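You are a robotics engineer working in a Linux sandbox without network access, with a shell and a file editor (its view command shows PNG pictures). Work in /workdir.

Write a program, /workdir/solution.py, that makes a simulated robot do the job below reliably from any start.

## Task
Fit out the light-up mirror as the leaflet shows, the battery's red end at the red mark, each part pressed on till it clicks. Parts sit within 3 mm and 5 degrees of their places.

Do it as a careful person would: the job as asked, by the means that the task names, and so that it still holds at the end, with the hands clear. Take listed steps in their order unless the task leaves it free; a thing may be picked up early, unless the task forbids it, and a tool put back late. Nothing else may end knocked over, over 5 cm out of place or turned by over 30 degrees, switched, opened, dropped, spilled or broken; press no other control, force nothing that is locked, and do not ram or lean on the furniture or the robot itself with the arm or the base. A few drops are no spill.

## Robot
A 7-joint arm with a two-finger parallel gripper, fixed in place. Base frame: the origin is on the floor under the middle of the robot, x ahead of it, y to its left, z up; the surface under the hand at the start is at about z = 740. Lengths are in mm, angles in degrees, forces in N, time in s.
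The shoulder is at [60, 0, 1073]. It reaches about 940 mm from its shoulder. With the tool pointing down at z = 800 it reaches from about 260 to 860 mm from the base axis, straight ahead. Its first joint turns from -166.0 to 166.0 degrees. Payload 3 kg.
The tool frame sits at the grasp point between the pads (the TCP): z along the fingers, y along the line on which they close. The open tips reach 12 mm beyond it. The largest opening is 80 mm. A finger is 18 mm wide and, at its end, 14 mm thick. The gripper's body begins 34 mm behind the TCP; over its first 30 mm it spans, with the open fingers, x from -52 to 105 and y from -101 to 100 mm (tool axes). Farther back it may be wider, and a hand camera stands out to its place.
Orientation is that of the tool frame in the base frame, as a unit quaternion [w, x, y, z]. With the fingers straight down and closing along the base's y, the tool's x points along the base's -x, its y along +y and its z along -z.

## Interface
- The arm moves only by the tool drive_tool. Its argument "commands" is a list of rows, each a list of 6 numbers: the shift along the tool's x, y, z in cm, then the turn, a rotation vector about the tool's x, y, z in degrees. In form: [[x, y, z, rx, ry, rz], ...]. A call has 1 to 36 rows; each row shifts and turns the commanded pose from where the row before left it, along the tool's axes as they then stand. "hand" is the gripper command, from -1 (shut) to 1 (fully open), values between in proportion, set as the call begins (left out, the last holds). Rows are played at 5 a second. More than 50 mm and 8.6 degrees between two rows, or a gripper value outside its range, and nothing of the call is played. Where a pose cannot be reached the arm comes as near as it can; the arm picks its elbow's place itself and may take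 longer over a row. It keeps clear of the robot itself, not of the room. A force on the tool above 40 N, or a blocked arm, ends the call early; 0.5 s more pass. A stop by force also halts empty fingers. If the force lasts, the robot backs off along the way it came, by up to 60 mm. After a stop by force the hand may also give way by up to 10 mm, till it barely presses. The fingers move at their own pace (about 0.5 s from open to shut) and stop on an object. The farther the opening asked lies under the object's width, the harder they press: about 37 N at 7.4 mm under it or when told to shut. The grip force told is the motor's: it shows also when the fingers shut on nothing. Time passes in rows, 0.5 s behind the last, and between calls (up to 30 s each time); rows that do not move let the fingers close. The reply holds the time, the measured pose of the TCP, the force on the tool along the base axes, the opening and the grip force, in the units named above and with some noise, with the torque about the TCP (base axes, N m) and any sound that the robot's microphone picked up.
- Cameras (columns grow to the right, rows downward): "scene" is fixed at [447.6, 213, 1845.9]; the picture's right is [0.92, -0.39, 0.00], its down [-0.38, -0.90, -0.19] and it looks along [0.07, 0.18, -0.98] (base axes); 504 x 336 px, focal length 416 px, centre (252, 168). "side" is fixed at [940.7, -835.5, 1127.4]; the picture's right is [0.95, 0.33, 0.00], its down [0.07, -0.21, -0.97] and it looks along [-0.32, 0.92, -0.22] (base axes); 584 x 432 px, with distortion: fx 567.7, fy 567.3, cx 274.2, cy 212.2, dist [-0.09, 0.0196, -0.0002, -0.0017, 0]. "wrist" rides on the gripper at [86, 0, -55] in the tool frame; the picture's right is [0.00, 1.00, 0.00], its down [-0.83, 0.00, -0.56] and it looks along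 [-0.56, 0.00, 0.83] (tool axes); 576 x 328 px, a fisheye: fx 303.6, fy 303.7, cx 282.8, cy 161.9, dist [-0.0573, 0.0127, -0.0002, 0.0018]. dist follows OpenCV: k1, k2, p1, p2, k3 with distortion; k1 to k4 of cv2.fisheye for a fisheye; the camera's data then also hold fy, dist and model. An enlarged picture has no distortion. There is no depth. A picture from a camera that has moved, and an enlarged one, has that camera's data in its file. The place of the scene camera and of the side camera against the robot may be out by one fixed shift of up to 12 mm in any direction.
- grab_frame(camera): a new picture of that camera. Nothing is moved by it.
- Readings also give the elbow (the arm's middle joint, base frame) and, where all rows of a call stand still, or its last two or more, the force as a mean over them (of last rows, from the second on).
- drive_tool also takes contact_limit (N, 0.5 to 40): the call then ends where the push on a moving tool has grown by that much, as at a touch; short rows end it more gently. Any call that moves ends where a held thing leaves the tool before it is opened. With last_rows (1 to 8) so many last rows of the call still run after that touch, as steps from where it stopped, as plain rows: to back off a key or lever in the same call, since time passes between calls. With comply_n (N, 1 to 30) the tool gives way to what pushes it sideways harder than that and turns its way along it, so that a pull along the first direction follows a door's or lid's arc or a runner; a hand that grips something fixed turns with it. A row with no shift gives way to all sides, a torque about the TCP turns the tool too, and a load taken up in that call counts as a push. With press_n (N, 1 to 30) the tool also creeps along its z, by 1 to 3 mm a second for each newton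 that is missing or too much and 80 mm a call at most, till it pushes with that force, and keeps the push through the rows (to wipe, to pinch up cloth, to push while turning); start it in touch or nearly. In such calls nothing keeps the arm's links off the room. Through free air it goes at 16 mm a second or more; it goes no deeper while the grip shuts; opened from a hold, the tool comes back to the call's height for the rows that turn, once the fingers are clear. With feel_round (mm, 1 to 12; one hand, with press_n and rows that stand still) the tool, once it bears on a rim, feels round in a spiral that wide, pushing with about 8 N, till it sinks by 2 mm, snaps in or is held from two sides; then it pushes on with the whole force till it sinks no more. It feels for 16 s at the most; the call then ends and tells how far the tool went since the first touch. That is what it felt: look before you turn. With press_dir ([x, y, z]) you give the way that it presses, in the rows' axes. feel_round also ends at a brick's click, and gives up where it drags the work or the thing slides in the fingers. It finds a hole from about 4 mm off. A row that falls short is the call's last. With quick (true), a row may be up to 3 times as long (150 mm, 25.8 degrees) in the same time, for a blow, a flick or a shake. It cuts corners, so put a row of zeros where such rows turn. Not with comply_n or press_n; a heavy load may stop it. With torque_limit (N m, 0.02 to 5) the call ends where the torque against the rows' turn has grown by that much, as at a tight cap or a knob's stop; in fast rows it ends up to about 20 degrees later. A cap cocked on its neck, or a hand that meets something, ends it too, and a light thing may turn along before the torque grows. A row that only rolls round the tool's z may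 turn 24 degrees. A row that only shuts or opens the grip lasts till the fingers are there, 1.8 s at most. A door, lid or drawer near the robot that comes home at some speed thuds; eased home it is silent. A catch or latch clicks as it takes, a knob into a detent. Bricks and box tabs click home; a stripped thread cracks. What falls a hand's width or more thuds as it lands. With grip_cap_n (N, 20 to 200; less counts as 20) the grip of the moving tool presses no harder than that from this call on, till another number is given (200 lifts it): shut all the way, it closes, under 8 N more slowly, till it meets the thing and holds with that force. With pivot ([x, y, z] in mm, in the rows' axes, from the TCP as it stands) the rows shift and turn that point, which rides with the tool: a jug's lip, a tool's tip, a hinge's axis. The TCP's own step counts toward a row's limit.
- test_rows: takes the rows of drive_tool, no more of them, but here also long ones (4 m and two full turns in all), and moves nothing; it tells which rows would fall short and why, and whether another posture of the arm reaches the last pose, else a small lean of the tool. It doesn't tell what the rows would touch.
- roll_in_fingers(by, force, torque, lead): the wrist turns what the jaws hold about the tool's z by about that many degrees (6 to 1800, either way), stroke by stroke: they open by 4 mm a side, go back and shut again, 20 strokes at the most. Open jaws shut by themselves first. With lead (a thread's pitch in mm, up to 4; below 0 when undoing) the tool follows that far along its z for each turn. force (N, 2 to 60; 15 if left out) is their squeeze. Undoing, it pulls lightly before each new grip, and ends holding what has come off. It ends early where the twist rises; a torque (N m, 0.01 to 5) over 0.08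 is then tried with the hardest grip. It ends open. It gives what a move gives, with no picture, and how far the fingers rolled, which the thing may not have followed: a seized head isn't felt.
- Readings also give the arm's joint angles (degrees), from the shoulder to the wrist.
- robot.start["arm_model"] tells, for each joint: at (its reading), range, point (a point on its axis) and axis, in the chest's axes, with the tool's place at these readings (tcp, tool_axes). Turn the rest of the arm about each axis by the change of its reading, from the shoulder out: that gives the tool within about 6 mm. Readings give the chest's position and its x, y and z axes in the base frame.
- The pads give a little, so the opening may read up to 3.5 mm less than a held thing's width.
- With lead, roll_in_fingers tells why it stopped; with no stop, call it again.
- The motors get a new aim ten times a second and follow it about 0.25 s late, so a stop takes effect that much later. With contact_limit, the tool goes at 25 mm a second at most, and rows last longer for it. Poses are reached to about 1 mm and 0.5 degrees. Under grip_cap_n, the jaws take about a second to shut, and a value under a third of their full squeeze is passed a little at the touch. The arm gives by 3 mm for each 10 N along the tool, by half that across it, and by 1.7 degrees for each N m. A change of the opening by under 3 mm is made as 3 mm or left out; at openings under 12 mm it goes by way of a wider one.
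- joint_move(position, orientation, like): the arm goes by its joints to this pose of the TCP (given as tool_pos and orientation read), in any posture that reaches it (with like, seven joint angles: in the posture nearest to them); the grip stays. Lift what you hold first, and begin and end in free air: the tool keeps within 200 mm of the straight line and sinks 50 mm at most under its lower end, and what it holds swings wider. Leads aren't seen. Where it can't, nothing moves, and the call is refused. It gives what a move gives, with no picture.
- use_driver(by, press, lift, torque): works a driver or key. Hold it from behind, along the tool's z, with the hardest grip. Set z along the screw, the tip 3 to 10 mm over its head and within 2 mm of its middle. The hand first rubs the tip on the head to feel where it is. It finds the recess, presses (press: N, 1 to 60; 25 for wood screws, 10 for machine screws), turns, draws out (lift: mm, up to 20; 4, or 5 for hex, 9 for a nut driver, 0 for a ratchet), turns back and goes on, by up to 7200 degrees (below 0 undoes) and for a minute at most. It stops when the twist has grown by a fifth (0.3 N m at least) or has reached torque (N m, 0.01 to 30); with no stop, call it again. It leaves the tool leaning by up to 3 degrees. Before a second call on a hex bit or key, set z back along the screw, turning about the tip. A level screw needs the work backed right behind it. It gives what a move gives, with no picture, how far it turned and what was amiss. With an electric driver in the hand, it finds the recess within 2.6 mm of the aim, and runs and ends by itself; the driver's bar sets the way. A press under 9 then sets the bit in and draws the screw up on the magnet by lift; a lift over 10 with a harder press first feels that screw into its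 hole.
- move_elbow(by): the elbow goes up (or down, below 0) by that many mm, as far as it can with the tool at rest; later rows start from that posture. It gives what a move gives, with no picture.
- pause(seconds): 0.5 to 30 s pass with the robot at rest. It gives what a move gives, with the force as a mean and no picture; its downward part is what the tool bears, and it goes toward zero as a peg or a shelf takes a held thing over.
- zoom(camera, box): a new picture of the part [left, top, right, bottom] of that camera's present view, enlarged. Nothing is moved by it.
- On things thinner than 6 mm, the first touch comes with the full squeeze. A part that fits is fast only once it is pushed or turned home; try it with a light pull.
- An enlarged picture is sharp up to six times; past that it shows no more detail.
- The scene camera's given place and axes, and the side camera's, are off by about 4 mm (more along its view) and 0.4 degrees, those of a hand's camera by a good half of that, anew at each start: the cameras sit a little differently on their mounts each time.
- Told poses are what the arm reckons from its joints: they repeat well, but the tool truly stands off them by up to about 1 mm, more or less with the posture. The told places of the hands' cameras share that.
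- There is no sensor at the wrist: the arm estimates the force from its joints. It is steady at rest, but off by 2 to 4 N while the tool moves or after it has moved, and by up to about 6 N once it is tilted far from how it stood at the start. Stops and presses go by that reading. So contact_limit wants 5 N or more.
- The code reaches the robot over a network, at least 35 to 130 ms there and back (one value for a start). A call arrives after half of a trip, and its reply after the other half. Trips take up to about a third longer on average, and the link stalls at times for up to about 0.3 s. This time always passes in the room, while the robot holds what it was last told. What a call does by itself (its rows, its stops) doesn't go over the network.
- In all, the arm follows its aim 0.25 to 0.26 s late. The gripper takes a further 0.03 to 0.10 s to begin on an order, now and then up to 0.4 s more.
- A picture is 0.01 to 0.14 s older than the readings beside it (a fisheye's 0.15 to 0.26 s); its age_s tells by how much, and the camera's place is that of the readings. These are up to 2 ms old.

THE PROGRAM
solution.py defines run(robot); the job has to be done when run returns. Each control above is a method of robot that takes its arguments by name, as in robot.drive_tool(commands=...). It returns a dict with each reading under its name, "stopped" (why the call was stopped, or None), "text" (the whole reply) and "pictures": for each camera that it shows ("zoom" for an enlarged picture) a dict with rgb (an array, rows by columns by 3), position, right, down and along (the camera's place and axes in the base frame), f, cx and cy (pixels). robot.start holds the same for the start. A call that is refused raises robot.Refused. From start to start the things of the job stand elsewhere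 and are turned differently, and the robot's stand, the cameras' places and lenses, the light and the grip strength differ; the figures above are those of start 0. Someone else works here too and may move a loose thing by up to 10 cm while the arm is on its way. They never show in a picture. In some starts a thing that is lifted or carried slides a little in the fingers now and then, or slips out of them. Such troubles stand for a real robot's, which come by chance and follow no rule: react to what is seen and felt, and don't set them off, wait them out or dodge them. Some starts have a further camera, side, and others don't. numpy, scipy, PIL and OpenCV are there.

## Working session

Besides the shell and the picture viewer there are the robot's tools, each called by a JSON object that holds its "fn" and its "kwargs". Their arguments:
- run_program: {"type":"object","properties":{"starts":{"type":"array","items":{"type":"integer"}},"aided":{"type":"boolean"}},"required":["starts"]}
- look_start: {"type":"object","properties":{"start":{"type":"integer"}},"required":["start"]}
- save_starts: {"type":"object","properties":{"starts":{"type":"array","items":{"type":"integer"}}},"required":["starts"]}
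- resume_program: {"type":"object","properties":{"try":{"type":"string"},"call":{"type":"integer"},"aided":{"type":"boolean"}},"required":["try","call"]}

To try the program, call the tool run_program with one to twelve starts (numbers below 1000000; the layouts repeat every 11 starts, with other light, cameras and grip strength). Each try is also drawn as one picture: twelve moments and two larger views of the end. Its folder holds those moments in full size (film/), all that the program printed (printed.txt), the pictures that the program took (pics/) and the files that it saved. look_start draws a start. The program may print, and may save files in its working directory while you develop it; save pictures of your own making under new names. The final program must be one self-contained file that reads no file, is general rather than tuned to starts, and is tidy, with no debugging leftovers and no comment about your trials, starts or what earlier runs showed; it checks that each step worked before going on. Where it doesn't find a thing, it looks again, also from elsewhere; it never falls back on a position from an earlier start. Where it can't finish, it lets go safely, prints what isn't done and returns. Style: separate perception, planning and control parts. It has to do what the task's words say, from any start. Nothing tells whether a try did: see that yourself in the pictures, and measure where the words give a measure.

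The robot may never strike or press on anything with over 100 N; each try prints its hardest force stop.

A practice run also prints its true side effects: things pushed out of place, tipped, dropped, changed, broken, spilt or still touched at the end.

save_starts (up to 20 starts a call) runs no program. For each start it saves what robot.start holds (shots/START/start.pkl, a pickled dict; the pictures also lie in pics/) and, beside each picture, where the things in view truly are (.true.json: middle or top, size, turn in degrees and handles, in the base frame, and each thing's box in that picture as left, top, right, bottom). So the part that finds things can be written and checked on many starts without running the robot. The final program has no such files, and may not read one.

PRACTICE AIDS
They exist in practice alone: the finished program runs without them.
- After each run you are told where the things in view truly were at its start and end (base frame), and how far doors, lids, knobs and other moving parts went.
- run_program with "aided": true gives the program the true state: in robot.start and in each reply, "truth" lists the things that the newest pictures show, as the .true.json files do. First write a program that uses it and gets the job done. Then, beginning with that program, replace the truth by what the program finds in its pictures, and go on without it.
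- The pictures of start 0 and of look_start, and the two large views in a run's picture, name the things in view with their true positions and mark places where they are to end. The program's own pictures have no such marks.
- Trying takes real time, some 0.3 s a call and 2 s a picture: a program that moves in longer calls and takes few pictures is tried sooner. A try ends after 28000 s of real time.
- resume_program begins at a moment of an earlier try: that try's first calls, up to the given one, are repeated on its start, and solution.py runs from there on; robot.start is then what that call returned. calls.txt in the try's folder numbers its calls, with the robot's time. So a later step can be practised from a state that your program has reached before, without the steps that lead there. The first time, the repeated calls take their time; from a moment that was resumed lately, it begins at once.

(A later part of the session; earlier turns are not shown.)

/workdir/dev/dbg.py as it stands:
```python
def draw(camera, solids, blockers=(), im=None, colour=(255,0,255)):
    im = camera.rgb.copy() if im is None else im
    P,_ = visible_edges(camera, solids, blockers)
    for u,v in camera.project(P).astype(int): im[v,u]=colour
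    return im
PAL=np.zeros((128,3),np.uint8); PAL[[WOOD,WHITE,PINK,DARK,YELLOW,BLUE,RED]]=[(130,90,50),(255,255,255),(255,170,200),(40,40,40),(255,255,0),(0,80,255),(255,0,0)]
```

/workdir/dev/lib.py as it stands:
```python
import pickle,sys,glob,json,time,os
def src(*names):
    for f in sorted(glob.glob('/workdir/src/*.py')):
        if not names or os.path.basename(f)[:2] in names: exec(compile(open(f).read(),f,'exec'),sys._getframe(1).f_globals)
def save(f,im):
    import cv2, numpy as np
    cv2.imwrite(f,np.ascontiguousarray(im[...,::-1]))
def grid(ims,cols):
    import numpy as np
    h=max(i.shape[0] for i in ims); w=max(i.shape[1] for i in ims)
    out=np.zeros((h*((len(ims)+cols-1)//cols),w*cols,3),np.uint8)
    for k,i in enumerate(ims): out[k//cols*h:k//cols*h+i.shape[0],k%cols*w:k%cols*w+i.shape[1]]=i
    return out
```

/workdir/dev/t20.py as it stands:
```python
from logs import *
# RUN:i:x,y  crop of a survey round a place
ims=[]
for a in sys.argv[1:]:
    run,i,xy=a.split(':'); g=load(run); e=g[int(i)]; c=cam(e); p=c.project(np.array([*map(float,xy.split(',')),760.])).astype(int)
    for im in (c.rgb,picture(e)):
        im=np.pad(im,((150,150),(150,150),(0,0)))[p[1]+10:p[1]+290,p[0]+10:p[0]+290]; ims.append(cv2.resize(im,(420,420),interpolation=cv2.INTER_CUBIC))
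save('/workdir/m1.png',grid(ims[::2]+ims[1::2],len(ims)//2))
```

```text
truly, at the end (base frame, mm): mirror frame middle [397.0, 396.0, 759.0], turned -45.0 degrees; plug-in lamp middle [334.0, 498.0, 782.0], turned 28.0 degrees; frosted globe middle [446.0, 282.0, 789.0], turned -75.0 degrees; plug-in lamp middle [549.0, 385.0, 782.0], turned -2.0 degrees; frosted globe middle [495.0, 440.0, 789.0], turned -75.0 degrees; plug-in lamp middle [282.0, 446.0, 782.0], turned 58.0 degrees; frosted globe middle [386.0, 549.0, 789.0], turned -45.0 degrees; plug-in lamp middle [495.0, 440.0, 782.0], turned 31.0 degrees; frosted globe middle [549.0, 385.0, 789.0], turned -75.0 degrees; plug-in lamp middle [386.0, 549.0, 782.0], turned 29.0 degrees; frosted globe middle [498.0, 333.0, 789.0], turned -75.0 degrees; plug-in lamp middle [446.0, 282.0, 782.0], turned -3.0 degrees; frosted globe middle [334.0, 498.0, 789.0], turned -60.0 degrees; plug-in lamp middle [440.0, 495.0, 782.0], turned 47.0 degrees; frosted globe middle [282.0, 446.0, 789.0], turned -60.0 degrees; plug-in lamp middle [498.0, 333.0, 782.0], turned 14.0 degrees
                                                                                                                                                                                                                                                                                                                                                                                                                                                                                                                                                                                                                                                                                                                                                                                                                                                                                                                                                                                                                                                                                                                                                                                                                                                                                                    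                                                                                                                                                                                                                                                                                                                                                                                                                                                                                                                                                                                                                                                                                                                                                                                                                                                                                                                                                                                                                                                                                                                                                                                                                                                      
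END fitted 20 sim 1480 real 1448 cpu 131

start 203: the program ran to its end; ended at 1383 s after 616 calls; force stops 0; side effects: none; picture: runs/028_start203/film.png
truly, at the start (base frame, mm): mirror frame middle [461.0, 399.0, 759.0], turned -142.0 degrees; plug-in lamp middle [814.0, 137.0, 748.0], turned 6.0 degrees; frosted globe middle [74.0, 689.0, 758.0], turned 166.0 degrees; plug-in lamp middle [479.0, 17.0, 748.0], turned 13.0 degrees; frosted globe middle [265.0, 571.0, 758.0], turned -159.0 degrees; plug-in lamp middle [577.0, 159.0, 748.0], turned 31.0 degrees; frosted globe middle [212.0, 479.0, 758.0], turned -167.0 degrees; plug-in lamp middle [398.0, 121.0, 748.0], turned 13.0 degrees; frosted globe middle [156.0, 387.0, 758.0], turned 66.0 degrees; plug-in lamp middle [665.0, 18.0, 748.0], turned -32.0 degrees; frosted globe middle [152.0, 611.0, 758.0], turned -29.0 degrees; plug-in lamp middle [570.0, -7.0, 748.0], turned 92.0 degrees; frosted globe middle [396.0, 754.0, 758.0], turned -114.0 degrees; plug-in lamp middle [530.0, 179.0, 748.0], turned 162.0 degrees; frosted globe middle [351.0, 600.0, 758.0], turned 34.0 degrees; plug-in lamp middle [498.0, 123.0, 748.0], turned 86.0 degrees
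truly, at the end (base frame, mm): mirror frame middle [463.0, 400.0, 759.0], turned -142.0 degrees; plug-in lamp middle [555.0, 344.0, 782.0], turned 25.0 degrees; frosted globe middle [615.0, 391.0, 789.0], turned -82.0 degrees; plug-in lamp middle [571.0, 449.0, 782.0], turned -6.0 degrees; frosted globe middle [432.0, 250.0, 789.0], turned -82.0 degrees; plug-in lamp middle [343.0, 365.0, 782.0], turned 55.0 degrees; frosted globe middle [387.0, 307.0, 789.0], turned -52.0 degrees; plug-in lamp middle [526.0, 507.0, 782.0], turned -11.0 degrees; frosted globe middle [493.0, 297.0, 789.0], turned -82.0 degrees; plug-in lamp middle [493.0, 297.0, 782.0], turned 24.0 degrees; frosted globe middle [555.0, 344.0, 789.0], turned -82.0 degrees; plug-in lamp middle [432.0, 250.0, 782.0], turned 8.0 degrees; frosted globe middle [526.0, 507.0, 789.0], turned -82.0 degrees; plug-in lamp middle [387.0, 307.0, 782.0], turned -38.0 degrees; frosted globe middle [343.0, 365.0, 789.0], turned -67.0 degrees; plug-in lamp middle [615.0, 391.0, 782.0], turned 23.0 degrees
                                                                                                                                                                                                                                                                                                                                                                                                                                                                                                                                                                                                                                                                                                                                                                                                                                                                                                                                                                                                                                                                                                                                                                                                                                                                                                                                                                            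                                                                                                                                                                                                                                                                                                                                                                                                                                                                                                                                                                                                                                                                                                                                                                                                                                                                                                                                                                                                                                                                                                                                                                              
END fitted 20 sim 1383 real 1351 cpu 114

start 204: the program ran to its end; ended at 1489 s after 678 calls; force stops 0; side effects: none; picture: runs/028_start204/film.png
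truly, at the start (base frame, mm): mirror frame middle [526.0, 304.0, 759.0], turned -55.0 degrees; plug-in lamp middle [856.0, 176.0, 748.0], turned -165.0 degrees; frosted globe middle [247.0, 356.0, 758.0], turned -86.0 degrees; plug-in lamp middle [425.0, 119.0, 748.0], turned -114.0 degrees; frosted globe middle [398.0, 593.0, 758.0], turned 51.0 degrees; plug-in lamp middle [693.0, -55.0, 748.0], turned 102.0 degrees; frosted globe middle [212.0, 624.0, 758.0], turned -169.0 degrees; plug-in lamp middle [797.0, 6.0, 748.0], turned -39.0 degrees; frosted globe middle [311.0, 396.0, 758.0], turned 125.0 degrees; plug-in lamp middle [784.0, 325.0, 748.0], turned -20.0 degrees; frosted globe middle [249.0, 474.0, 758.0], turned 27.0 degrees; plug-in lamp middle [867.0, 13.0, 748.0], turned -100.0 degrees; frosted globe middle [434.0, 705.0, 758.0], turned 74.0 degrees; plug-in lamp middle [710.0, 28.0, 748.0], turned -65.0 degrees; frosted globe middle [160.0, 391.0, 758.0], turned 167.0 degrees; plug-in lamp middle [771.0, -36.0, 748.0], turned -27.0 degrees
truly, at the end (base frame, mm): mirror frame middle [577.0, 335.0, 759.0], turned -56.0 degrees; plug-in lamp middle [534.0, 446.0, 782.0], turned 9.0 degrees; frosted globe middle [724.0, 295.0, 789.0], turned -131.0 degrees; plug-in lamp middle [603.0, 213.0, 782.0], turned -11.0 degrees; frosted globe middle [474.0, 406.0, 789.0], turned -146.0 degrees; plug-in lamp middle [638.0, 423.0, 782.0], turned -41.0 degrees; frosted globe middle [638.0, 423.0, 789.0], turned -116.0 degrees; plug-in lamp middle [724.0, 295.0, 782.0], turned -69.0 degrees; frosted globe middle [534.0, 446.0, 789.0], turned -146.0 degrees; plug-in lamp middle [474.0, 406.0, 782.0], turned 80.0 degrees; frosted globe middle [664.0,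 254.0, 789.0], turned -146.0 degrees; plug-in lamp middle [664.0, 254.0, 782.0], turned -78.0 degrees; frosted globe middle [681.0, 359.0, 789.0], turned 64.0 degrees; plug-in lamp middle [595.0, 487.0, 782.0], turned -24.0 degrees; frosted globe middle [603.0, 213.0, 789.0], turned -146.0 degrees; plug-in lamp middle [681.0, 359.0, 782.0], turned -43.0 degrees
                                                                                                                                                                                                                                                                                                                                                                                                                                                                                                                                                                                                                                                                                                                                                                                                                                                                                                                                                                                                                                                                                                                                                                                                                                                                                                                                                                                                                                                                                                                                                                                                                                                                                                                                                                                                                                                                                                                                                                                                                                                                                                                   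                                                                                                                                                                                                                                                                                                                                                                                                                                       
END fitted 20 sim 1489 real 1442 cpu 123

start 205: the program ran to its end; ended at 1311 s after 589 calls; force stops 0; side effects: none; picture: runs/028_start205/film.png
truly, at the start (base frame, mm): mirror frame middle [680.0, 31.0, 759.0], turned 174.0 degrees; plug-in lamp middle [462.0, -214.0, 748.0], turned -96.0 degrees; frosted globe middle [829.0, 278.0, 758.0], turned -114.0 degrees; plug-in lamp middle [601.0, -460.0, 748.0], turned -121.0 degrees; frosted globe middle [781.0, 367.0, 758.0], turned -71.0 degrees; plug-in lamp middle [488.0, -265.0, 748.0], turned 42.0 degrees; frosted globe middle [544.0, 371.0, 758.0], turned 145.0 degrees; plug-in lamp middle [794.0, -360.0, 748.0], turned 4.0 degrees; frosted globe middle [425.0, -13.0, 758.0], turned -35.0 degrees; plug-in lamp middle [511.0, -159.0, 748.0], turned 134.0 degrees; frosted globe middle [459.0, 184.0, 758.0], turned 142.0 degrees; plug-in lamp middle [553.0, -404.0, 748.0], turned -153.0 degrees; frosted globe middle [555.0, 225.0, 758.0], turned -148.0 degrees; plug-in lamp middle [644.0, -146.0, 748.0], turned 173.0 degrees; frosted globe middle [677.0, 312.0, 758.0], turned -6.0 degrees; plug-in lamp middle [711.0, -197.0, 748.0], turned 61.0 degrees
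truly, at the end (base frame, mm): mirror frame middle [680.0, 30.0, 759.0], turned 174.0 degrees; plug-in lamp middle [570.0, 88.0, 782.0], turned 37.0 degrees; frosted globe middle [554.0, -57.0, 789.0], turned -126.0 degrees; plug-in lamp middle [631.0, -65.0, 782.0], turned -22.0 degrees; frosted globe middle [562.0, 16.0, 789.0], turned -96.0 degrees; plug-in lamp middle [785.0, -81.0, 782.0], turned -82.0 degrees; frosted globe middle [570.0, 88.0, 789.0], turned -96.0 degrees; plug-in lamp middle [554.0, -57.0, 782.0], turned -23.0 degrees; frosted globe middle [801.0, 64.0, 789.0], turned 24.0 degrees; plug-in lamp middle [793.0, -9.0, 782.0], turned -81.0 degrees; frosted globe middle [709.0, -73.0, 789.0], turned 174.0 degrees; plug-in lamp middle [709.0, -73.0, 782.0], turned -52.0 degrees; frosted globe middle [793.0, -9.0, 789.0], turned 24.0 degrees; plug-in lamp middle [801.0, 64.0, 782.0], turned 98.0 degrees; frosted globe middle [631.0, -65.0, 789.0], turned -126.0 degrees; plug-in lamp middle [562.0, 16.0, 782.0], turned -98.0 degrees
                                                                                                                                                                                                                                                                                                                                                                                                                                                                                                                                                                                                                                                                                                                                                                                                                                                                                                                                                                                                                                                                                                                                                                                                                                                                                                                                                                                 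                                                                                                                                                                                                                                                                                                                                                                                                                                                                                                                                                                                                                                                                                                                                                                                                                                                                                                                                                                                                                                                                                                                                                                         
END fitted 20 sim 1311 real 1299 cpu 101

start 206: the program ran to its end; ended at 1420 s after 654 calls; force stops 0; side effects: none; picture: runs/028_start206/film.png
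truly, at the start (base frame, mm): mirror frame middle [396.0, 467.0, 759.0], turned -45.0 degrees; plug-in lamp middle [774.0, 203.0, 748.0], turned -79.0 degrees; frosted globe middle [277.0, 725.0, 758.0], turned 113.0 degrees; plug-in lamp middle [518.0, 80.0, 748.0], turned -103.0 degrees; frosted globe middle [246.0, 592.0, 758.0], turned -116.0 degrees; plug-in lamp middle [721.0, 120.0, 748.0], turned 5.0 degrees; frosted globe middle [253.0, 840.0, 758.0], turned 126.0 degrees; plug-in lamp middle [489.0, 120.0, 748.0], turned -26.0 degrees; frosted globe middle [212.0, 393.0, 758.0], turned 77.0 degrees; plug-in lamp middle [531.0, 237.0, 748.0], turned -142.0 degrees; frosted globe middle [174.0, 637.0, 758.0], turned -67.0 degrees; plug-in lamp middle [554.0, 202.0, 748.0], turned -104.0 degrees; frosted globe middle [142.0, 712.0, 758.0], turned 35.0 degrees; plug-in lamp middle [449.0, 222.0, 748.0], turned -101.0 degrees; frosted globe middle [81.0, 566.0, 758.0], turned 25.0 degrees; plug-in lamp middle [611.0, 435.0, 748.0], turned 49.0 degrees
truly, at the end (base frame, mm): mirror frame middle [397.0, 468.0, 759.0], turned -45.0 degrees; plug-in lamp middle [446.0, 353.0, 782.0], turned -2.0 degrees; frosted globe middle [498.0, 405.0, 789.0], turned -135.0 degrees; plug-in lamp middle [550.0, 456.0, 782.0], turned -17.0 degrees; frosted globe middle [386.0, 621.0, 789.0], turned -75.0 degrees; plug-in lamp middle [498.0, 405.0, 782.0], turned -7.0 degrees; frosted globe middle [440.0, 566.0, 789.0], turned -105.0 degrees; plug-in lamp middle [495.0, 511.0, 782.0], turned -1.0 degrees; frosted globe middle [334.0, 569.0, 789.0], turned -135.0 degrees; plug-in lamp middle [386.0, 621.0, 782.0], turned -17.0 degrees; frosted globe middle [550.0, 456.0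, 789.0], turned -91.0 degrees; plug-in lamp middle [440.0, 566.0, 782.0], turned -17.0 degrees; frosted globe middle [495.0, 511.0, 789.0], turned -30.0 degrees; plug-in lamp middle [282.0, 518.0, 782.0], turned 50.0 degrees; frosted globe middle [446.0, 353.0, 789.0], turned -135.0 degrees; plug-in lamp middle [334.0, 569.0, 782.0], turned 62.0 degrees
                                                                                                                                                                                                                                                                                                                                                                                                                                                                                                                                                                                                                                                                                                                                                                                                                                                                                                                                                                                                                                                                                                                                                                                                                                                                                                                                                                                                                                                                                                                                                                                                                                                                                                                                                                                                                                                                                                                                                                                                                                                                                                                           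                                                                                                                                                                                                                                                                                                                                                                                                                               
END fitted 20 sim 1420 real 1370 cpu 125

start 207: the program ran to its end; ended at 1766 s after 924 calls; force stops 0; side effects: none; picture: runs/028_start207/film.png
truly, at the start (base frame, mm): mirror frame middle [589.0, -108.0, 759.0], turned -91.0 degrees; plug-in lamp middle [714.0, -380.0, 748.0], turned 100.0 degrees; frosted globe middle [696.0, 111.0, 758.0], turned 145.0 degrees; plug-in lamp middle [450.0, -419.0, 748.0], turned -169.0 degrees; frosted globe middle [714.0, 182.0, 758.0], turned -107.0 degrees; plug-in lamp middle [363.0, -393.0, 748.0], turned 156.0 degrees; frosted globe middle [423.0, 131.0, 758.0], turned 158.0 degrees; plug-in lamp middle [353.0, -314.0, 748.0], turned 130.0 degrees; frosted globe middle [451.0, 215.0, 758.0], turned -72.0 degrees; plug-in lamp middle [484.0, -298.0, 748.0], turned -117.0 degrees; frosted globe middle [389.0, 32.0, 758.0], turned -101.0 degrees; plug-in lamp middle [701.0, -292.0, 748.0], turned 22.0 degrees; frosted globe middle [594.0, 366.0, 758.0], turned 139.0 degrees; plug-in lamp middle [526.0, -479.0, 748.0], turned -28.0 degrees; frosted globe middle [530.0, 112.0, 758.0], turned 63.0 degrees; plug-in lamp middle [411.0, -159.0, 748.0], turned -143.0 degrees
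truly, at the end (base frame, mm): mirror frame middle [588.0, -107.0, 759.0], turned -91.0 degrees; plug-in lamp middle [617.0, 8.0, 782.0], turned -29.0 degrees; frosted globe middle [539.0, -222.0, 789.0], turned -136.0 degrees; plug-in lamp middle [687.0, -148.0, 782.0], turned -29.0 degrees; frosted globe middle [708.0, 228.0, 762.0], turned 136.0 degrees; plug-in lamp middle [612.0, -223.0, 782.0], turned -46.0 degrees; frosted globe middle [612.0, -223.0, 789.0], turned 179.0 degrees; plug-in lamp middle [539.0, -222.0, 782.0], turned -60.0 degrees; frosted globe middle [687.0, -148.0, 789.0], turned -91.0 degrees; plug-in lamp middle [685.0, -225.0, 782.0], turned -16.0 degrees; frosted globe middle [685.0, -225.0, 789.0], turned -151.0 degrees; plug-in lamp middle [690.0, 7.0, 782.0], turned 29.0 degrees; frosted globe middle [689.0, -70.0, 789.0], turned -151.0 degrees; plug-in lamp middle [689.0, -70.0, 782.0], turned -46.0 degrees; frosted globe middle [544.0, 10.0, 789.0], turned -106.0 degrees; plug-in lamp middle [544.0, 10.0, 782.0], turned 74.0 degrees
                                                                                                                                                                                                                                                                                                                                                                                                                                                                                                                                                                                                                                                                                                                                                                                                                                                                                                                                                                                                                                                                                                                                                                                                                                                                                                                                                                 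                                                                                                                                                                                                                                                                                                                                                                                                                                                                                                                                                                                                                                                                                                                                                                                                                                                                                                                                                                                                                                                                                                                                                                                         
END fitted 15 sim 1766 real 1734 cpu 298

start 208: the program ran to its end; ended at 1373 s after 633 calls; force stops 0; side effects: none; picture: runs/028_start208/film.png
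truly, at the start (base frame, mm): mirror frame middle [431.0, 361.0, 759.0], turned -45.0 degrees; plug-in lamp middle [703.0, -50.0, 748.0], turned -100.0 degrees; frosted globe middle [213.0, 654.0, 758.0], turned -137.0 degrees; plug-in lamp middle [486.0, 125.0, 748.0], turned -116.0 degrees; frosted globe middle [479.0, 636.0, 758.0], turned -42.0 degrees; plug-in lamp middle [810.0, 126.0, 748.0], turned 4.0 degrees; frosted globe middle [391.0, 720.0, 758.0], turned -14.0 degrees; plug-in lamp middle [780.0, 41.0, 748.0], turned 177.0 degrees; frosted globe middle [193.0, 427.0, 758.0], turned 114.0 degrees; plug-in lamp middle [430.0, 99.0, 748.0], turned 138.0 degrees; frosted globe middle [210.0, 513.0, 758.0], turned 35.0 degrees; plug-in lamp middle [625.0, 299.0, 748.0], turned -56.0 degrees; frosted globe middle [244.0, 575.0, 758.0], turned -71.0 degrees; plug-in lamp middle [502.0, 25.0, 748.0], turned -110.0 degrees; frosted globe middle [107.0, 495.0, 758.0], turned -99.0 degrees; plug-in lamp middle [537.0, 209.0, 748.0], turned 177.0 degrees
truly, at the end (base frame, mm): mirror frame middle [428.0, 360.0, 759.0], turned -45.0 degrees; plug-in lamp middle [581.0, 348.0, 782.0], turned 14.0 degrees; frosted globe middle [581.0, 348.0, 789.0], turned -90.0 degrees; plug-in lamp middle [477.0, 245.0, 782.0], turned -17.0 degrees; frosted globe middle [529.0, 297.0, 789.0], turned -90.0 degrees; plug-in lamp middle [472.0, 458.0, 782.0], turned 46.0 degrees; frosted globe middle [418.0, 513.0, 789.0], turned -45.0 degrees; plug-in lamp middle [527.0, 403.0, 782.0], turned 0.0 degrees; frosted globe middle [477.0, 245.0, 789.0], turned -91.0 degrees; plug-in lamp middle [529.0, 297.0, 782.0], turned 30.0 degrees; frosted globe middle [314.0, 411.0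, 789.0], turned -60.0 degrees; plug-in lamp middle [418.0, 513.0, 782.0], turned 1.0 degrees; frosted globe middle [366.0, 462.0, 789.0], turned -60.0 degrees; plug-in lamp middle [366.0, 462.0, 782.0], turned 16.0 degrees; frosted globe middle [472.0, 458.0, 789.0], turned -75.0 degrees; plug-in lamp middle [314.0, 411.0, 782.0], turned 90.0 degrees
                                                                                                                                                                                                                                                                                                                                                                                                                                                                                                                                                                                                                                                                                                                                                                                                                                                                                                                                                                                                                                                                                                                                                                                                                                                                                                                                                                                                                                                                                                                                                                                                                                                                                                                                                                                                                                                                                                                                                                                                                                                                                                                              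                                                                                                                                                                                                                                                                                                                                                                                                                            
END fitted 20 sim 1373 real 1362 cpu 117

start 209: the program ran to its end; ended at 1415 s after 657 calls; force stops 0; side effects: none; picture: runs/028_start209/film.png
truly, at the start (base frame, mm): mirror frame middle [490.0, 362.0, 759.0], turned -45.0 degrees; plug-in lamp middle [826.0, 284.0, 748.0], turned -123.0 degrees; frosted globe middle [182.0, 628.0, 758.0], turned -36.0 degrees; plug-in lamp middle [799.0, 314.0, 748.0], turned 9.0 degrees; frosted globe middle [448.0, 645.0, 758.0], turned -162.0 degrees; plug-in lamp middle [789.0, 258.0, 748.0], turned 116.0 degrees; frosted globe middle [424.0, 569.0, 758.0], turned -65.0 degrees; plug-in lamp middle [875.0, 145.0, 748.0], turned 33.0 degrees; frosted globe middle [264.0, 482.0, 758.0], turned 39.0 degrees; plug-in lamp middle [628.0, 143.0, 748.0], turned -24.0 degrees; frosted globe middle [118.0, 519.0, 758.0], turned -45.0 degrees; plug-in lamp middle [756.0, 383.0, 748.0], turned -46.0 degrees; frosted globe middle [525.0, 593.0, 758.0], turned 107.0 degrees; plug-in lamp middle [800.0, 0.0, 748.0], turned -99.0 degrees; frosted globe middle [347.0, 595.0, 758.0], turned -106.0 degrees; plug-in lamp middle [886.0, 214.0, 748.0], turned 39.0 degrees
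truly, at the end (base frame, mm): mirror frame middle [491.0, 361.0, 759.0], turned -46.0 degrees; plug-in lamp middle [481.0, 514.0, 782.0], turned -18.0 degrees; frosted globe middle [589.0, 403.0, 789.0], turned -45.0 degrees; plug-in lamp middle [589.0, 403.0, 782.0], turned -28.0 degrees; frosted globe middle [535.0, 459.0, 789.0], turned -75.0 degrees; plug-in lamp middle [429.0, 463.0, 782.0], turned 12.0 degrees; frosted globe middle [377.0, 412.0, 789.0], turned -61.0 degrees; plug-in lamp middle [539.0, 246.0, 782.0], turned -12.0 degrees; frosted globe middle [429.0, 463.0, 789.0], turned -61.0 degrees; plug-in lamp middle [377.0, 412.0, 782.0], turned 74.0 degrees; frosted globe middle [643.0, 348.0, 789.0], turned -91.0 degrees; plug-in lamp middle [643.0, 348.0, 782.0], turned -14.0 degrees; frosted globe middle [539.0, 246.0, 789.0], turned -91.0 degrees; plug-in lamp middle [591.0, 297.0, 782.0], turned 44.0 degrees; frosted globe middle [591.0, 297.0, 789.0], turned -91.0 degrees; plug-in lamp middle [535.0, 459.0, 782.0], turned -17.0 degrees
                                                                                                                                                                                                                                                                                                                                                                                                                                                                                                                                                                                                                                                                                                                                                                                                                                                                                                                                                                                                                                                                                                                                                                                                                                                                                                                                                                         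                                                                                                                                                                                                                                                                                                                                                                                                                                                                                                                                                                                                                                                                                                                                                                                                                                                                                                                                                                                                                                                                                                                                                                                 
END fitted 20 sim 1415 real 1373 cpu 106

start 210: the program ran to its end; ended at 1352 s after 625 calls; force stops 0; side effects: none; picture: runs/028_start210/film.png
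truly, at the start (base frame, mm): mirror frame middle [483.0, 350.0, 759.0], turned -116.0 degrees; plug-in lamp middle [541.0, 46.0, 748.0], turned 152.0 degrees; frosted globe middle [259.0, 443.0, 758.0], turned 133.0 degrees; plug-in lamp middle [832.0, 87.0, 748.0], turned 158.0 degrees; frosted globe middle [414.0, 592.0, 758.0], turned 24.0 degrees; plug-in lamp middle [848.0, 258.0, 748.0], turned -179.0 degrees; frosted globe middle [169.0, 660.0, 758.0], turned -45.0 degrees; plug-in lamp middle [658.0, -53.0, 748.0], turned 40.0 degrees; frosted globe middle [291.0, 526.0, 758.0], turned 153.0 degrees; plug-in lamp middle [630.0, 33.0, 748.0], turned 31.0 degrees; frosted globe middle [325.0, 606.0, 758.0], turned -52.0 degrees; plug-in lamp middle [592.0, 166.0, 748.0], turned 93.0 degrees; frosted globe middle [165.0, 466.0, 758.0], turned -33.0 degrees; plug-in lamp middle [601.0, 88.0, 748.0], turned -82.0 degrees; frosted globe middle [356.0, 680.0, 758.0], turned 126.0 degrees; plug-in lamp middle [705.0, -33.0, 748.0], turned -137.0 degrees
truly, at the end (base frame, mm): mirror frame middle [483.0, 350.0, 759.0], turned -116.0 degrees; plug-in lamp middle [559.0, 442.0, 782.0], turned 7.0 degrees; frosted globe middle [457.0, 234.0, 789.0], turned -101.0 degrees; plug-in lamp middle [556.0, 271.0, 782.0], turned 18.0 degrees; frosted globe middle [391.0, 266.0, 789.0], turned -26.0 degrees; plug-in lamp middle [522.0, 202.0, 782.0], turned -12.0 degrees; frosted globe middle [522.0, 202.0, 789.0], turned -116.0 degrees; plug-in lamp middle [493.0, 474.0, 782.0], turned 19.0 degrees; frosted globe middle [624.0, 410.0, 789.0], turned -101.0 degrees; plug-in lamp middle [457.0, 234.0, 782.0], turned 33.0 degrees; frosted globe middle [559.0, 442.0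, 789.0], turned -86.0 degrees; plug-in lamp middle [391.0, 266.0, 782.0], turned -74.0 degrees; frosted globe middle [590.0, 341.0, 789.0], turned -117.0 degrees; plug-in lamp middle [624.0, 410.0, 782.0], turned -62.0 degrees; frosted globe middle [556.0, 271.0, 789.0], turned -116.0 degrees; plug-in lamp middle [590.0, 341.0, 782.0], turned 19.0 degrees
                                                                                                                                                                                                                                                                                                                                                                                                                                                                                                                                                                                                                                                                                                                                                                                                                                                                                                                                                                                                                                                                                                                                                                                                                                                                                                                                                                                                                                                                                                                                                                                                                                                                                                                                                                                                                                                                                                                                                                                                                                                                                                                         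                                                                                                                                                                                                                                                                                                                                                                                                                                 
END fitted 20 sim 1352 real 1290 cpu 104
```

```bash
cd /workdir/dev && cat ev.sh && ./ev.sh ../runs/028_* 2>&1 | cut -c1-200 | head -90
```

```text
#!/bin/bash
# setbacks with the line before
for d in "$@"; do echo "== $d"; grep -E -B${B:-1} '^(lamp|globe|battery|cover|button|knob|Stopped|Traceback|Not)|POKE' $d/printed.txt | grep -v '^--' | cut -c1-${W:-170} | head -${N:-24}; done
== ../runs/028_start200
  #50 examine globe 0 [41.1, 704.6] moved [-8.2, 4.7, 0.0] 28 q0.00
globe: the part is not where it was seen
     {} [568.7, 309.9, 842.0] F [0.4, 1.4, 0.3] gap 0.0  stopped in row 9: the held thing left the tool; the commanded pose is now the measured one
cover: a move ended early: stopped in row 9: the held thing left the tool; the commanded pose is now the measured one
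== ../runs/028_start201
     {} [240.0, 489.9, 856.9] F [-1.7, 2.8, 1.3] gap 0.0  stopped in row 19: the held thing left the tool; the commanded pose is now the measured one
globe: a move ended early: stopped in row 19: the held thing left the tool; the commanded pose is now the measured one
== ../runs/028_start202
t390 pick lamp [536.0, 8.0] pitch -15 gap 29 cost 2.8 -> [604.0, 50.0]
lamp: the fingers did not close on the part
  #77 held [-1.0, -0.3, 4.8] [0.0, 1.1, -0.0] q0.77
cover: the part has shifted in the fingers
== ../runs/028_start203
== ../runs/028_start204
  #11 frame [-1.0, -1.1, 0.1] [0.0, 0.0, -0.6] q0.34
lamp: the frame is not where it was
== ../runs/028_start205
== ../runs/028_start206
  NOROUTE 66 [96.0, 64.0, -23.0, 67.0, -27.0, 27.0, -104.0] [231.0, 821.0, 837.0] [255.0, 842.0, 838.0]
globe: the arm did not get there
== ../runs/028_start207
  #59 examine globe 3 [708.3, 211.1] moved [8.4, 10.7, 3.1] 178 q0.37
globe: the part is not where it was seen
  #61 examine globe 0 [466.6, -227.8] moved [-8.8, 4.6, 0.0] 111 q0.28
globe: the part is not where it was seen
  NOROUTE 69 [25.0, 48.0, -6.0, 96.0, 23.0, 31.0, 79.0] [708.0, 231.0, 761.0] [700.0, 250.0, 889.0]
globe: the arm did not get there
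  #71 examine globe 0 [481.1, -227.8] moved [5.3, 4.7, 0.6] 80 q0.34
globe: the part is not where it was seen
  #77 survey True [0, 0, 1, 1, 1, 1] odd [] [588.6, -107.5, 753.0]
globe: no way to take it was found
  #79 survey True [0, 0, 1, 1, 1, 1] odd [] [588.6, -107.5, 753.0]
globe: no way to take it was found
  #82 examine globe 0 [478.9, -169.7] moved [6.6, 2.3, 0.7] 81 q0.38
globe: the part is not where it was seen
  #86 sits [-3.7, 3.2, 8.3] q0.20
globe: none is to be seen
  #89 examine globe 0 [547.3, -50.5] moved [0.4, 11.4, 0.6] 81 q0.35
globe: the part is not where it was seen
  #93 sits [-3.5, 3.7, 9.3] q0.19
globe: none is to be seen
  #96 examine globe 0 [478.8, -169.6] moved [6.5, 2.1, 0.7] 81 q0.25
globe: the part is not where it was seen
  #100 sits [-4.3, 3.3, 7.4] q0.17
globe: none is to be seen
== ../runs/028_start208
  NOROUTE 80 [32.0, 10.0, 24.0, 151.0, -11.0, 21.0, -203.0] [283.0, 366.0, 835.0] [365.0, 186.0, 835.0]
knob: the arm did not get there
== ../runs/028_start209
== ../runs/028_start210
```

```bash
cd /workdir && grep -v '^ *$' runs/028_start207/printed.txt | cut -c1-200 | awk '/pick globe/{f=1} f' | head -190
```

```text
t628 pick globe [529.0, 112.0] pitch -15 gap 52 cost 3.9 -> [452.0, 303.0]
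   gap 37.1 38.1
     {'contact_limit': 7} [453.0, 303.8, 761.6] F [0.7, -1.1, 2.1] gap 37.1  stop
  #39 examine globe 0 [451.0, 300.5] moved [0.2, 0.5, 0.0] 0 q0.96
t660 pick globe [451.0, 300.0] pitch -54 gap 52 cost 1.7 -> (-116, -46, 52.0)
   gap 37.4 38.2
  #40 frame [0.8, -0.1, 0.1] [0.0, 0.0, 0.1] q0.92
  #41 held [0.7, -0.0, 0.5] [-0.0, -0.6, -0.0] q0.95
     {'contact_limit': 8} [-0.2, 0.2, 33.2] F [-1.2, -1.5, 2.0] gap 37.4  
     {'contact_limit': 7} [1.0, -0.2, 1.5] F [-0.4, -1.4, 1.3] gap 37.4  stop
     {'contact_limit': 31.0} [0.7, -1.0, -1.3] F [1.5, -2.4, -0.2] gap 37.4 snap stop
  #42 examine globe 0 [605.8, 131.1] moved [0.6, -0.9, 0.0] 0 q0.87
t710 pick globe [606.0, 131.0] pitch -15 gap 52 cost 3.5 -> [553.0, 202.0]
   gap 37.4 37.6
  #43 examine globe 0 [550.1, 200.1] moved [-0.2, -0.1, 0.0] 1 q0.85
t742 pick globe [550.0, 200.0] pitch -54 gap 52 cost 1.7 -> (-116, 27, 52.0)
   gap 37.4 38.2
  #44 frame [0.0, -0.6, 0.5] [0.0, 0.0, 0.2] q0.90
  #45 held [0.6, -0.1, 0.4] [0.0, -0.4, 0.0] q0.97
     {'contact_limit': 8} [0.0, 0.6, 34.1] F [-1.2, 0.1, 0.7] gap 37.4  
     {'contact_limit': 7} [0.5, -0.0, 1.2] F [-2.5, 0.1, 3.7] gap 37.4  
     {'contact_limit': 30.3} [2.1, 0.0, -6.1] F [-0.1, -2.0, 5.4] gap 37.4 snap stop
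  #46 examine globe 0 [695.4, 110.5] moved [0.9, -0.9, 0.0] 0 q0.89
t790 pick globe [695.0, 110.0] pitch -15 gap 52 cost 3.3 -> [553.0, 202.0]
   gap 37.1 38.3
  #47 examine globe 0 [550.7, 200.7] moved [-0.1, 0.1, 0.0] 1 q0.91
t817 pick globe [551.0, 201.0] pitch -54 gap 52 cost 1.7 -> (116, -46, 52.0)
   gap 37.4 38.2
  #48 frame [1.1, -0.0, 0.6] [0.0, 0.0, 0.3] q0.90
  #49 held [0.3, -0.1, -0.0] [-0.0, -0.3, -0.0] q1.00
     {'contact_limit': 8} [-0.3, -0.3, 33.3] F [-2.1, 0.3, 1.2] gap 37.1  
     {'contact_limit': 7} [0.7, 0.1, 0.9] F [-2.5, 1.5, 0.5] gap 37.1  stop
     {'contact_limit': 31.0} [1.6, -0.0, -1.8] F [-2.4, 1.2, 1.9] gap 37.4 snap stop
  #50 examine globe 0 [388.6, 31.7] moved [1.1, -0.3, 0.0] 1 q0.92
t867 pick globe [389.0, 32.0] pitch -30 gap 52 cost 4.7 -> [551.0, 249.0]
   gap 37.4 38.3
  #51 examine globe 0 [550.9, 250.3] moved [-0.6, 0.8, 0.0] 0 q0.89
t901 pick globe [551.0, 250.0] pitch -54 gap 52 cost 1.9 -> (116, 100, 52.0)
   gap 37.4 37.5
  #52 frame [0.7, 0.6, 0.5] [0.0, 0.0, 0.3] q0.91
  #53 held [0.3, 0.2, 0.1] [0.0, -0.2, 0.0] q0.94
     {'contact_limit': 8} [0.5, 0.6, 33.8] F [-1.0, -0.7, 1.7] gap 37.4  
     {'contact_limit': 7} [-0.6, -0.2, 0.8] F [0.8, -0.5, 5.6] gap 37.4  
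     {'contact_limit': 28.4} [0.9, -0.8, -4.9] F [0.4, -2.5, -4.9] gap 37.4 snap stop
  #54 examine globe 0 [422.9, 130.3] moved [1.2, -0.8, 0.0] 1 q0.89
t947 pick globe [423.0, 130.0] pitch -15 gap 52 cost 3.6 -> [503.0, 152.0]
   gap 37.1 38.0
  #55 examine globe 0 [500.3, 150.3] moved [-0.6, -0.0, 0.0] 0 q0.95
t977 pick globe [500.0, 150.0] pitch -54 gap 52 cost 1.7 -> (116, 27, 52.0)
   gap 37.8 38.2
  #56 frame [-0.3, -1.3, 0.7] [0.0, 0.0, 0.2] q0.88
  #57 held [0.6, 0.1, 0.6] [0.0, -0.7, 0.0] q0.97
     {'contact_limit': 8} [0.4, 0.1, 33.4] F [-1.1, 0.4, 2.5] gap 37.8  
     {'contact_limit': 7} [-0.6, 0.2, 1.0] F [-0.8, -2.2, 4.0] gap 37.8  
     {'contact_limit': 30.0} [0.2, 0.4, -4.5] F [-3.3, -2.5, 2.7] gap 37.4 snap stop
  #58 examine globe 0 [713.2, 181.9] moved [0.7, -1.0, 0.0] 0 q0.94
t1023 pick globe [713.0, 182.0] pitch 0 gap 52 cost 2.9 -> [700.0, 203.0]
   gap 37.1 38.1
  #59 examine globe 3 [708.3, 211.1] moved [8.4, 10.7, 3.1] 178 q0.37
globe: the part is not where it was seen
  #60 survey True [0, 3, 1, 1, 1, 1] odd [] [588.6, -107.5, 753.0]
  #61 examine globe 0 [466.6, -227.8] moved [-8.8, 4.6, 0.0] 111 q0.28
globe: the part is not where it was seen
  #62 survey True [0, 3, 1, 1, 1, 1] odd [] [588.6, -107.5, 753.0]
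  #63 examine globe 0 [450.2, 213.9] moved [0.8, -1.5, 0.0] 0 q0.87
t1095 pick globe [450.0, 214.0] pitch -15 gap 52 cost 3.8 -> [499.0, 452.0]
   gap 37.1 37.6
  #64 examine globe 0 [500.4, 450.2] moved [0.3, -0.1, 0.0] 1 q0.90
t1130 pick globe [500.0, 450.0] pitch -54 gap 52 cost 1.9 -> (39, 100, 52.0)
   gap 37.1 38.1
  #65 frame [-0.8, 1.0, 0.8] [0.0, 0.0, 0.1] q0.93
  #66 held [0.8, 0.4, -0.4] [0.0, -0.7, 0.0] q0.93
     {'contact_limit': 8} [-0.5, 0.1, 34.0] F [-0.7, 0.3, -0.7] gap 37.1  
     {'contact_limit': 7} [-0.2, 0.3, 1.0] F [-1.2, -0.4, 4.5] gap 37.1  
     {'contact_limit': 29.5} [2.3, -0.1, -8.1] F [-3.7, 0.7, 24.8] gap 37.4 snap 
  #67 examine globe 4 [707.8, 230.2] moved [6.5, -7.4, 3.3] 139 q0.79
  #68 examine globe 4 [707.7, 230.1] moved [-0.1, -0.0, 0.0] 0 q0.87
t1199 pick globe [708.0, 230.0] pitch -8 gap 52 cost 45.3 -> [700.0, 249.0]
   gap 36.7 37.7
  NOROUTE 69 [25.0, 48.0, -6.0, 96.0, 23.0, 31.0, 79.0] [708.0, 231.0, 761.0] [700.0, 250.0, 889.0]
globe: the arm did not get there
  #70 survey True [0, 2, 1, 1, 1, 1] odd [] [588.6, -107.5, 753.0]
  #71 examine globe 0 [481.1, -227.8] moved [5.3, 4.7, 0.6] 80 q0.34
globe: the part is not where it was seen
  #72 survey True [0, 1, 1, 1, 1, 1] odd [] [588.6, -107.5, 753.0]
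  #73 examine globe 0 [593.3, 365.8] moved [1.5, -1.5, 0.0] 0 q0.91
t1269 pick globe [593.0, 366.0] pitch 0 gap 52 cost 3.1 -> [552.0, 303.0]
   gap 37.1 38.0
  #74 examine globe 0 [550.5, 299.9] moved [0.3, -0.0, 0.0] 0 q0.91
t1298 pick globe [551.0, 300.0] pitch -54 gap 52 cost 1.7 -> (-39, 100, 52.0)
   gap 37.4 37.7
  #75 frame [-0.9, -0.8, 0.6] [0.0, 0.0, 0.2] q0.95
  #76 held [0.4, 0.1, -0.3] [-0.0, -0.3, -0.0] q0.94
     {'contact_limit': 8} [0.5, -0.2, 33.6] F [-3.3, -0.8, 1.0] gap 37.4  
     {'contact_limit': 7} [0.1, 0.4, 1.0] F [-2.0, -1.8, 2.0] gap 37.4  
     {'contact_limit': 31.0} [1.0, 0.3, -1.7] F [-0.5, -1.7, 2.6] gap 37.4 snap stop
  #77 survey True [0, 0, 1, 1, 1, 1] odd [] [588.6, -107.5, 753.0]
globe: no way to take it was found
  #78 survey True [0, 0, 1, 1, 1, 1] odd [] [588.6, -107.5, 753.0]
  #79 survey True [0, 0, 1, 1, 1, 1] odd [] [588.6, -107.5, 753.0]
globe: no way to take it was found
  #80 survey True [0, 0, 1, 1, 1, 1] odd [] [588.6, -107.5, 753.0]
  #81 survey True [0, 1, 1, 1, 1, 1] odd [] [588.6, -107.5, 753.0]
  #82 examine globe 0 [478.9, -169.7] moved [6.6, 2.3, 0.7] 81 q0.38
globe: the part is not where it was seen
  #83 survey True [0, 0, 1, 1, 1, 1] odd [] [588.6, -107.5, 753.0]
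  #84 survey True [0, 0, 1, 1, 1, 1] odd [] [588.6, -107.5, 753.0]
  #85 frame [-1.3, -1.0, 0.2] [0.0, 0.0, 0.1] q0.95
  #86 sits [-3.7, 3.2, 8.3] q0.20
globe: none is to be seen
  #87 survey True [0, 0, 1, 1, 1, 1] odd [] [588.6, -107.5, 753.0]
  #88 survey True [0, 0, 1, 1, 1, 1] odd [] [588.6, -107.5, 753.0]
  #89 examine globe 0 [547.3, -50.5] moved [0.4, 11.4, 0.6] 81 q0.35
globe: the part is not where it was seen
  #90 survey True [0, 0, 1, 1, 1, 1] odd [] [588.6, -107.5, 753.0]
  #91 survey True [0, 0, 1, 1, 1, 1] odd [] [588.6, -107.5, 753.0]
  #92 frame [-1.3, -1.2, 0.4] [0.0, 0.0, 0.1] q0.95
  #93 sits [-3.5, 3.7, 9.3] q0.19
globe: none is to be seen
  #94 survey True [0, 0, 1, 1, 1, 1] odd [] [588.6, -107.5, 753.0]
  #95 survey True [0, 1, 1, 1, 1, 1] odd [] [588.6, -107.5, 753.0]
  #96 examine globe 0 [478.8, -169.6] moved [6.5, 2.1, 0.7] 81 q0.25
globe: the part is not where it was seen
  #97 survey True [0, 0, 1, 1, 1, 1] odd [] [588.6, -107.5, 753.0]
  #98 survey True [0, 0, 1, 1, 1, 1] odd [] [588.6, -107.5, 753.0]
  #99 frame [-1.5, -0.9, 0.3] [0.0, 0.0, 0.1] q0.94
  #100 sits [-4.3, 3.3, 7.4] q0.17
globe: none is to be seen
Stopped: no globe would go on.
Not done: 1 x globe.
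Not done: 1 x battery.
Not done: 1 x cover.
Not done: 1 x button.
Not done: 1 x knob.
END fitted 15 sim 1766 real 1734 cpu 298
```

```bash
cd /workdir/dev && python logs.py 028_start207 58 59 67 68 61 82 && cp ../m1.png ../m2.png && python t20.py 028_start207:60:708,220 028_start207:62:708,220 028_start207:77:708,220 028_start207:84:708,220; grep -n "t102[0-9]\|" ../runs/028_start207/calls.txt | sed -n 1,3p
```

```text
1:1 0.8 s drive_tool
2:2 3.4 s drive_tool
3:3 3.5 s grab_frame
```

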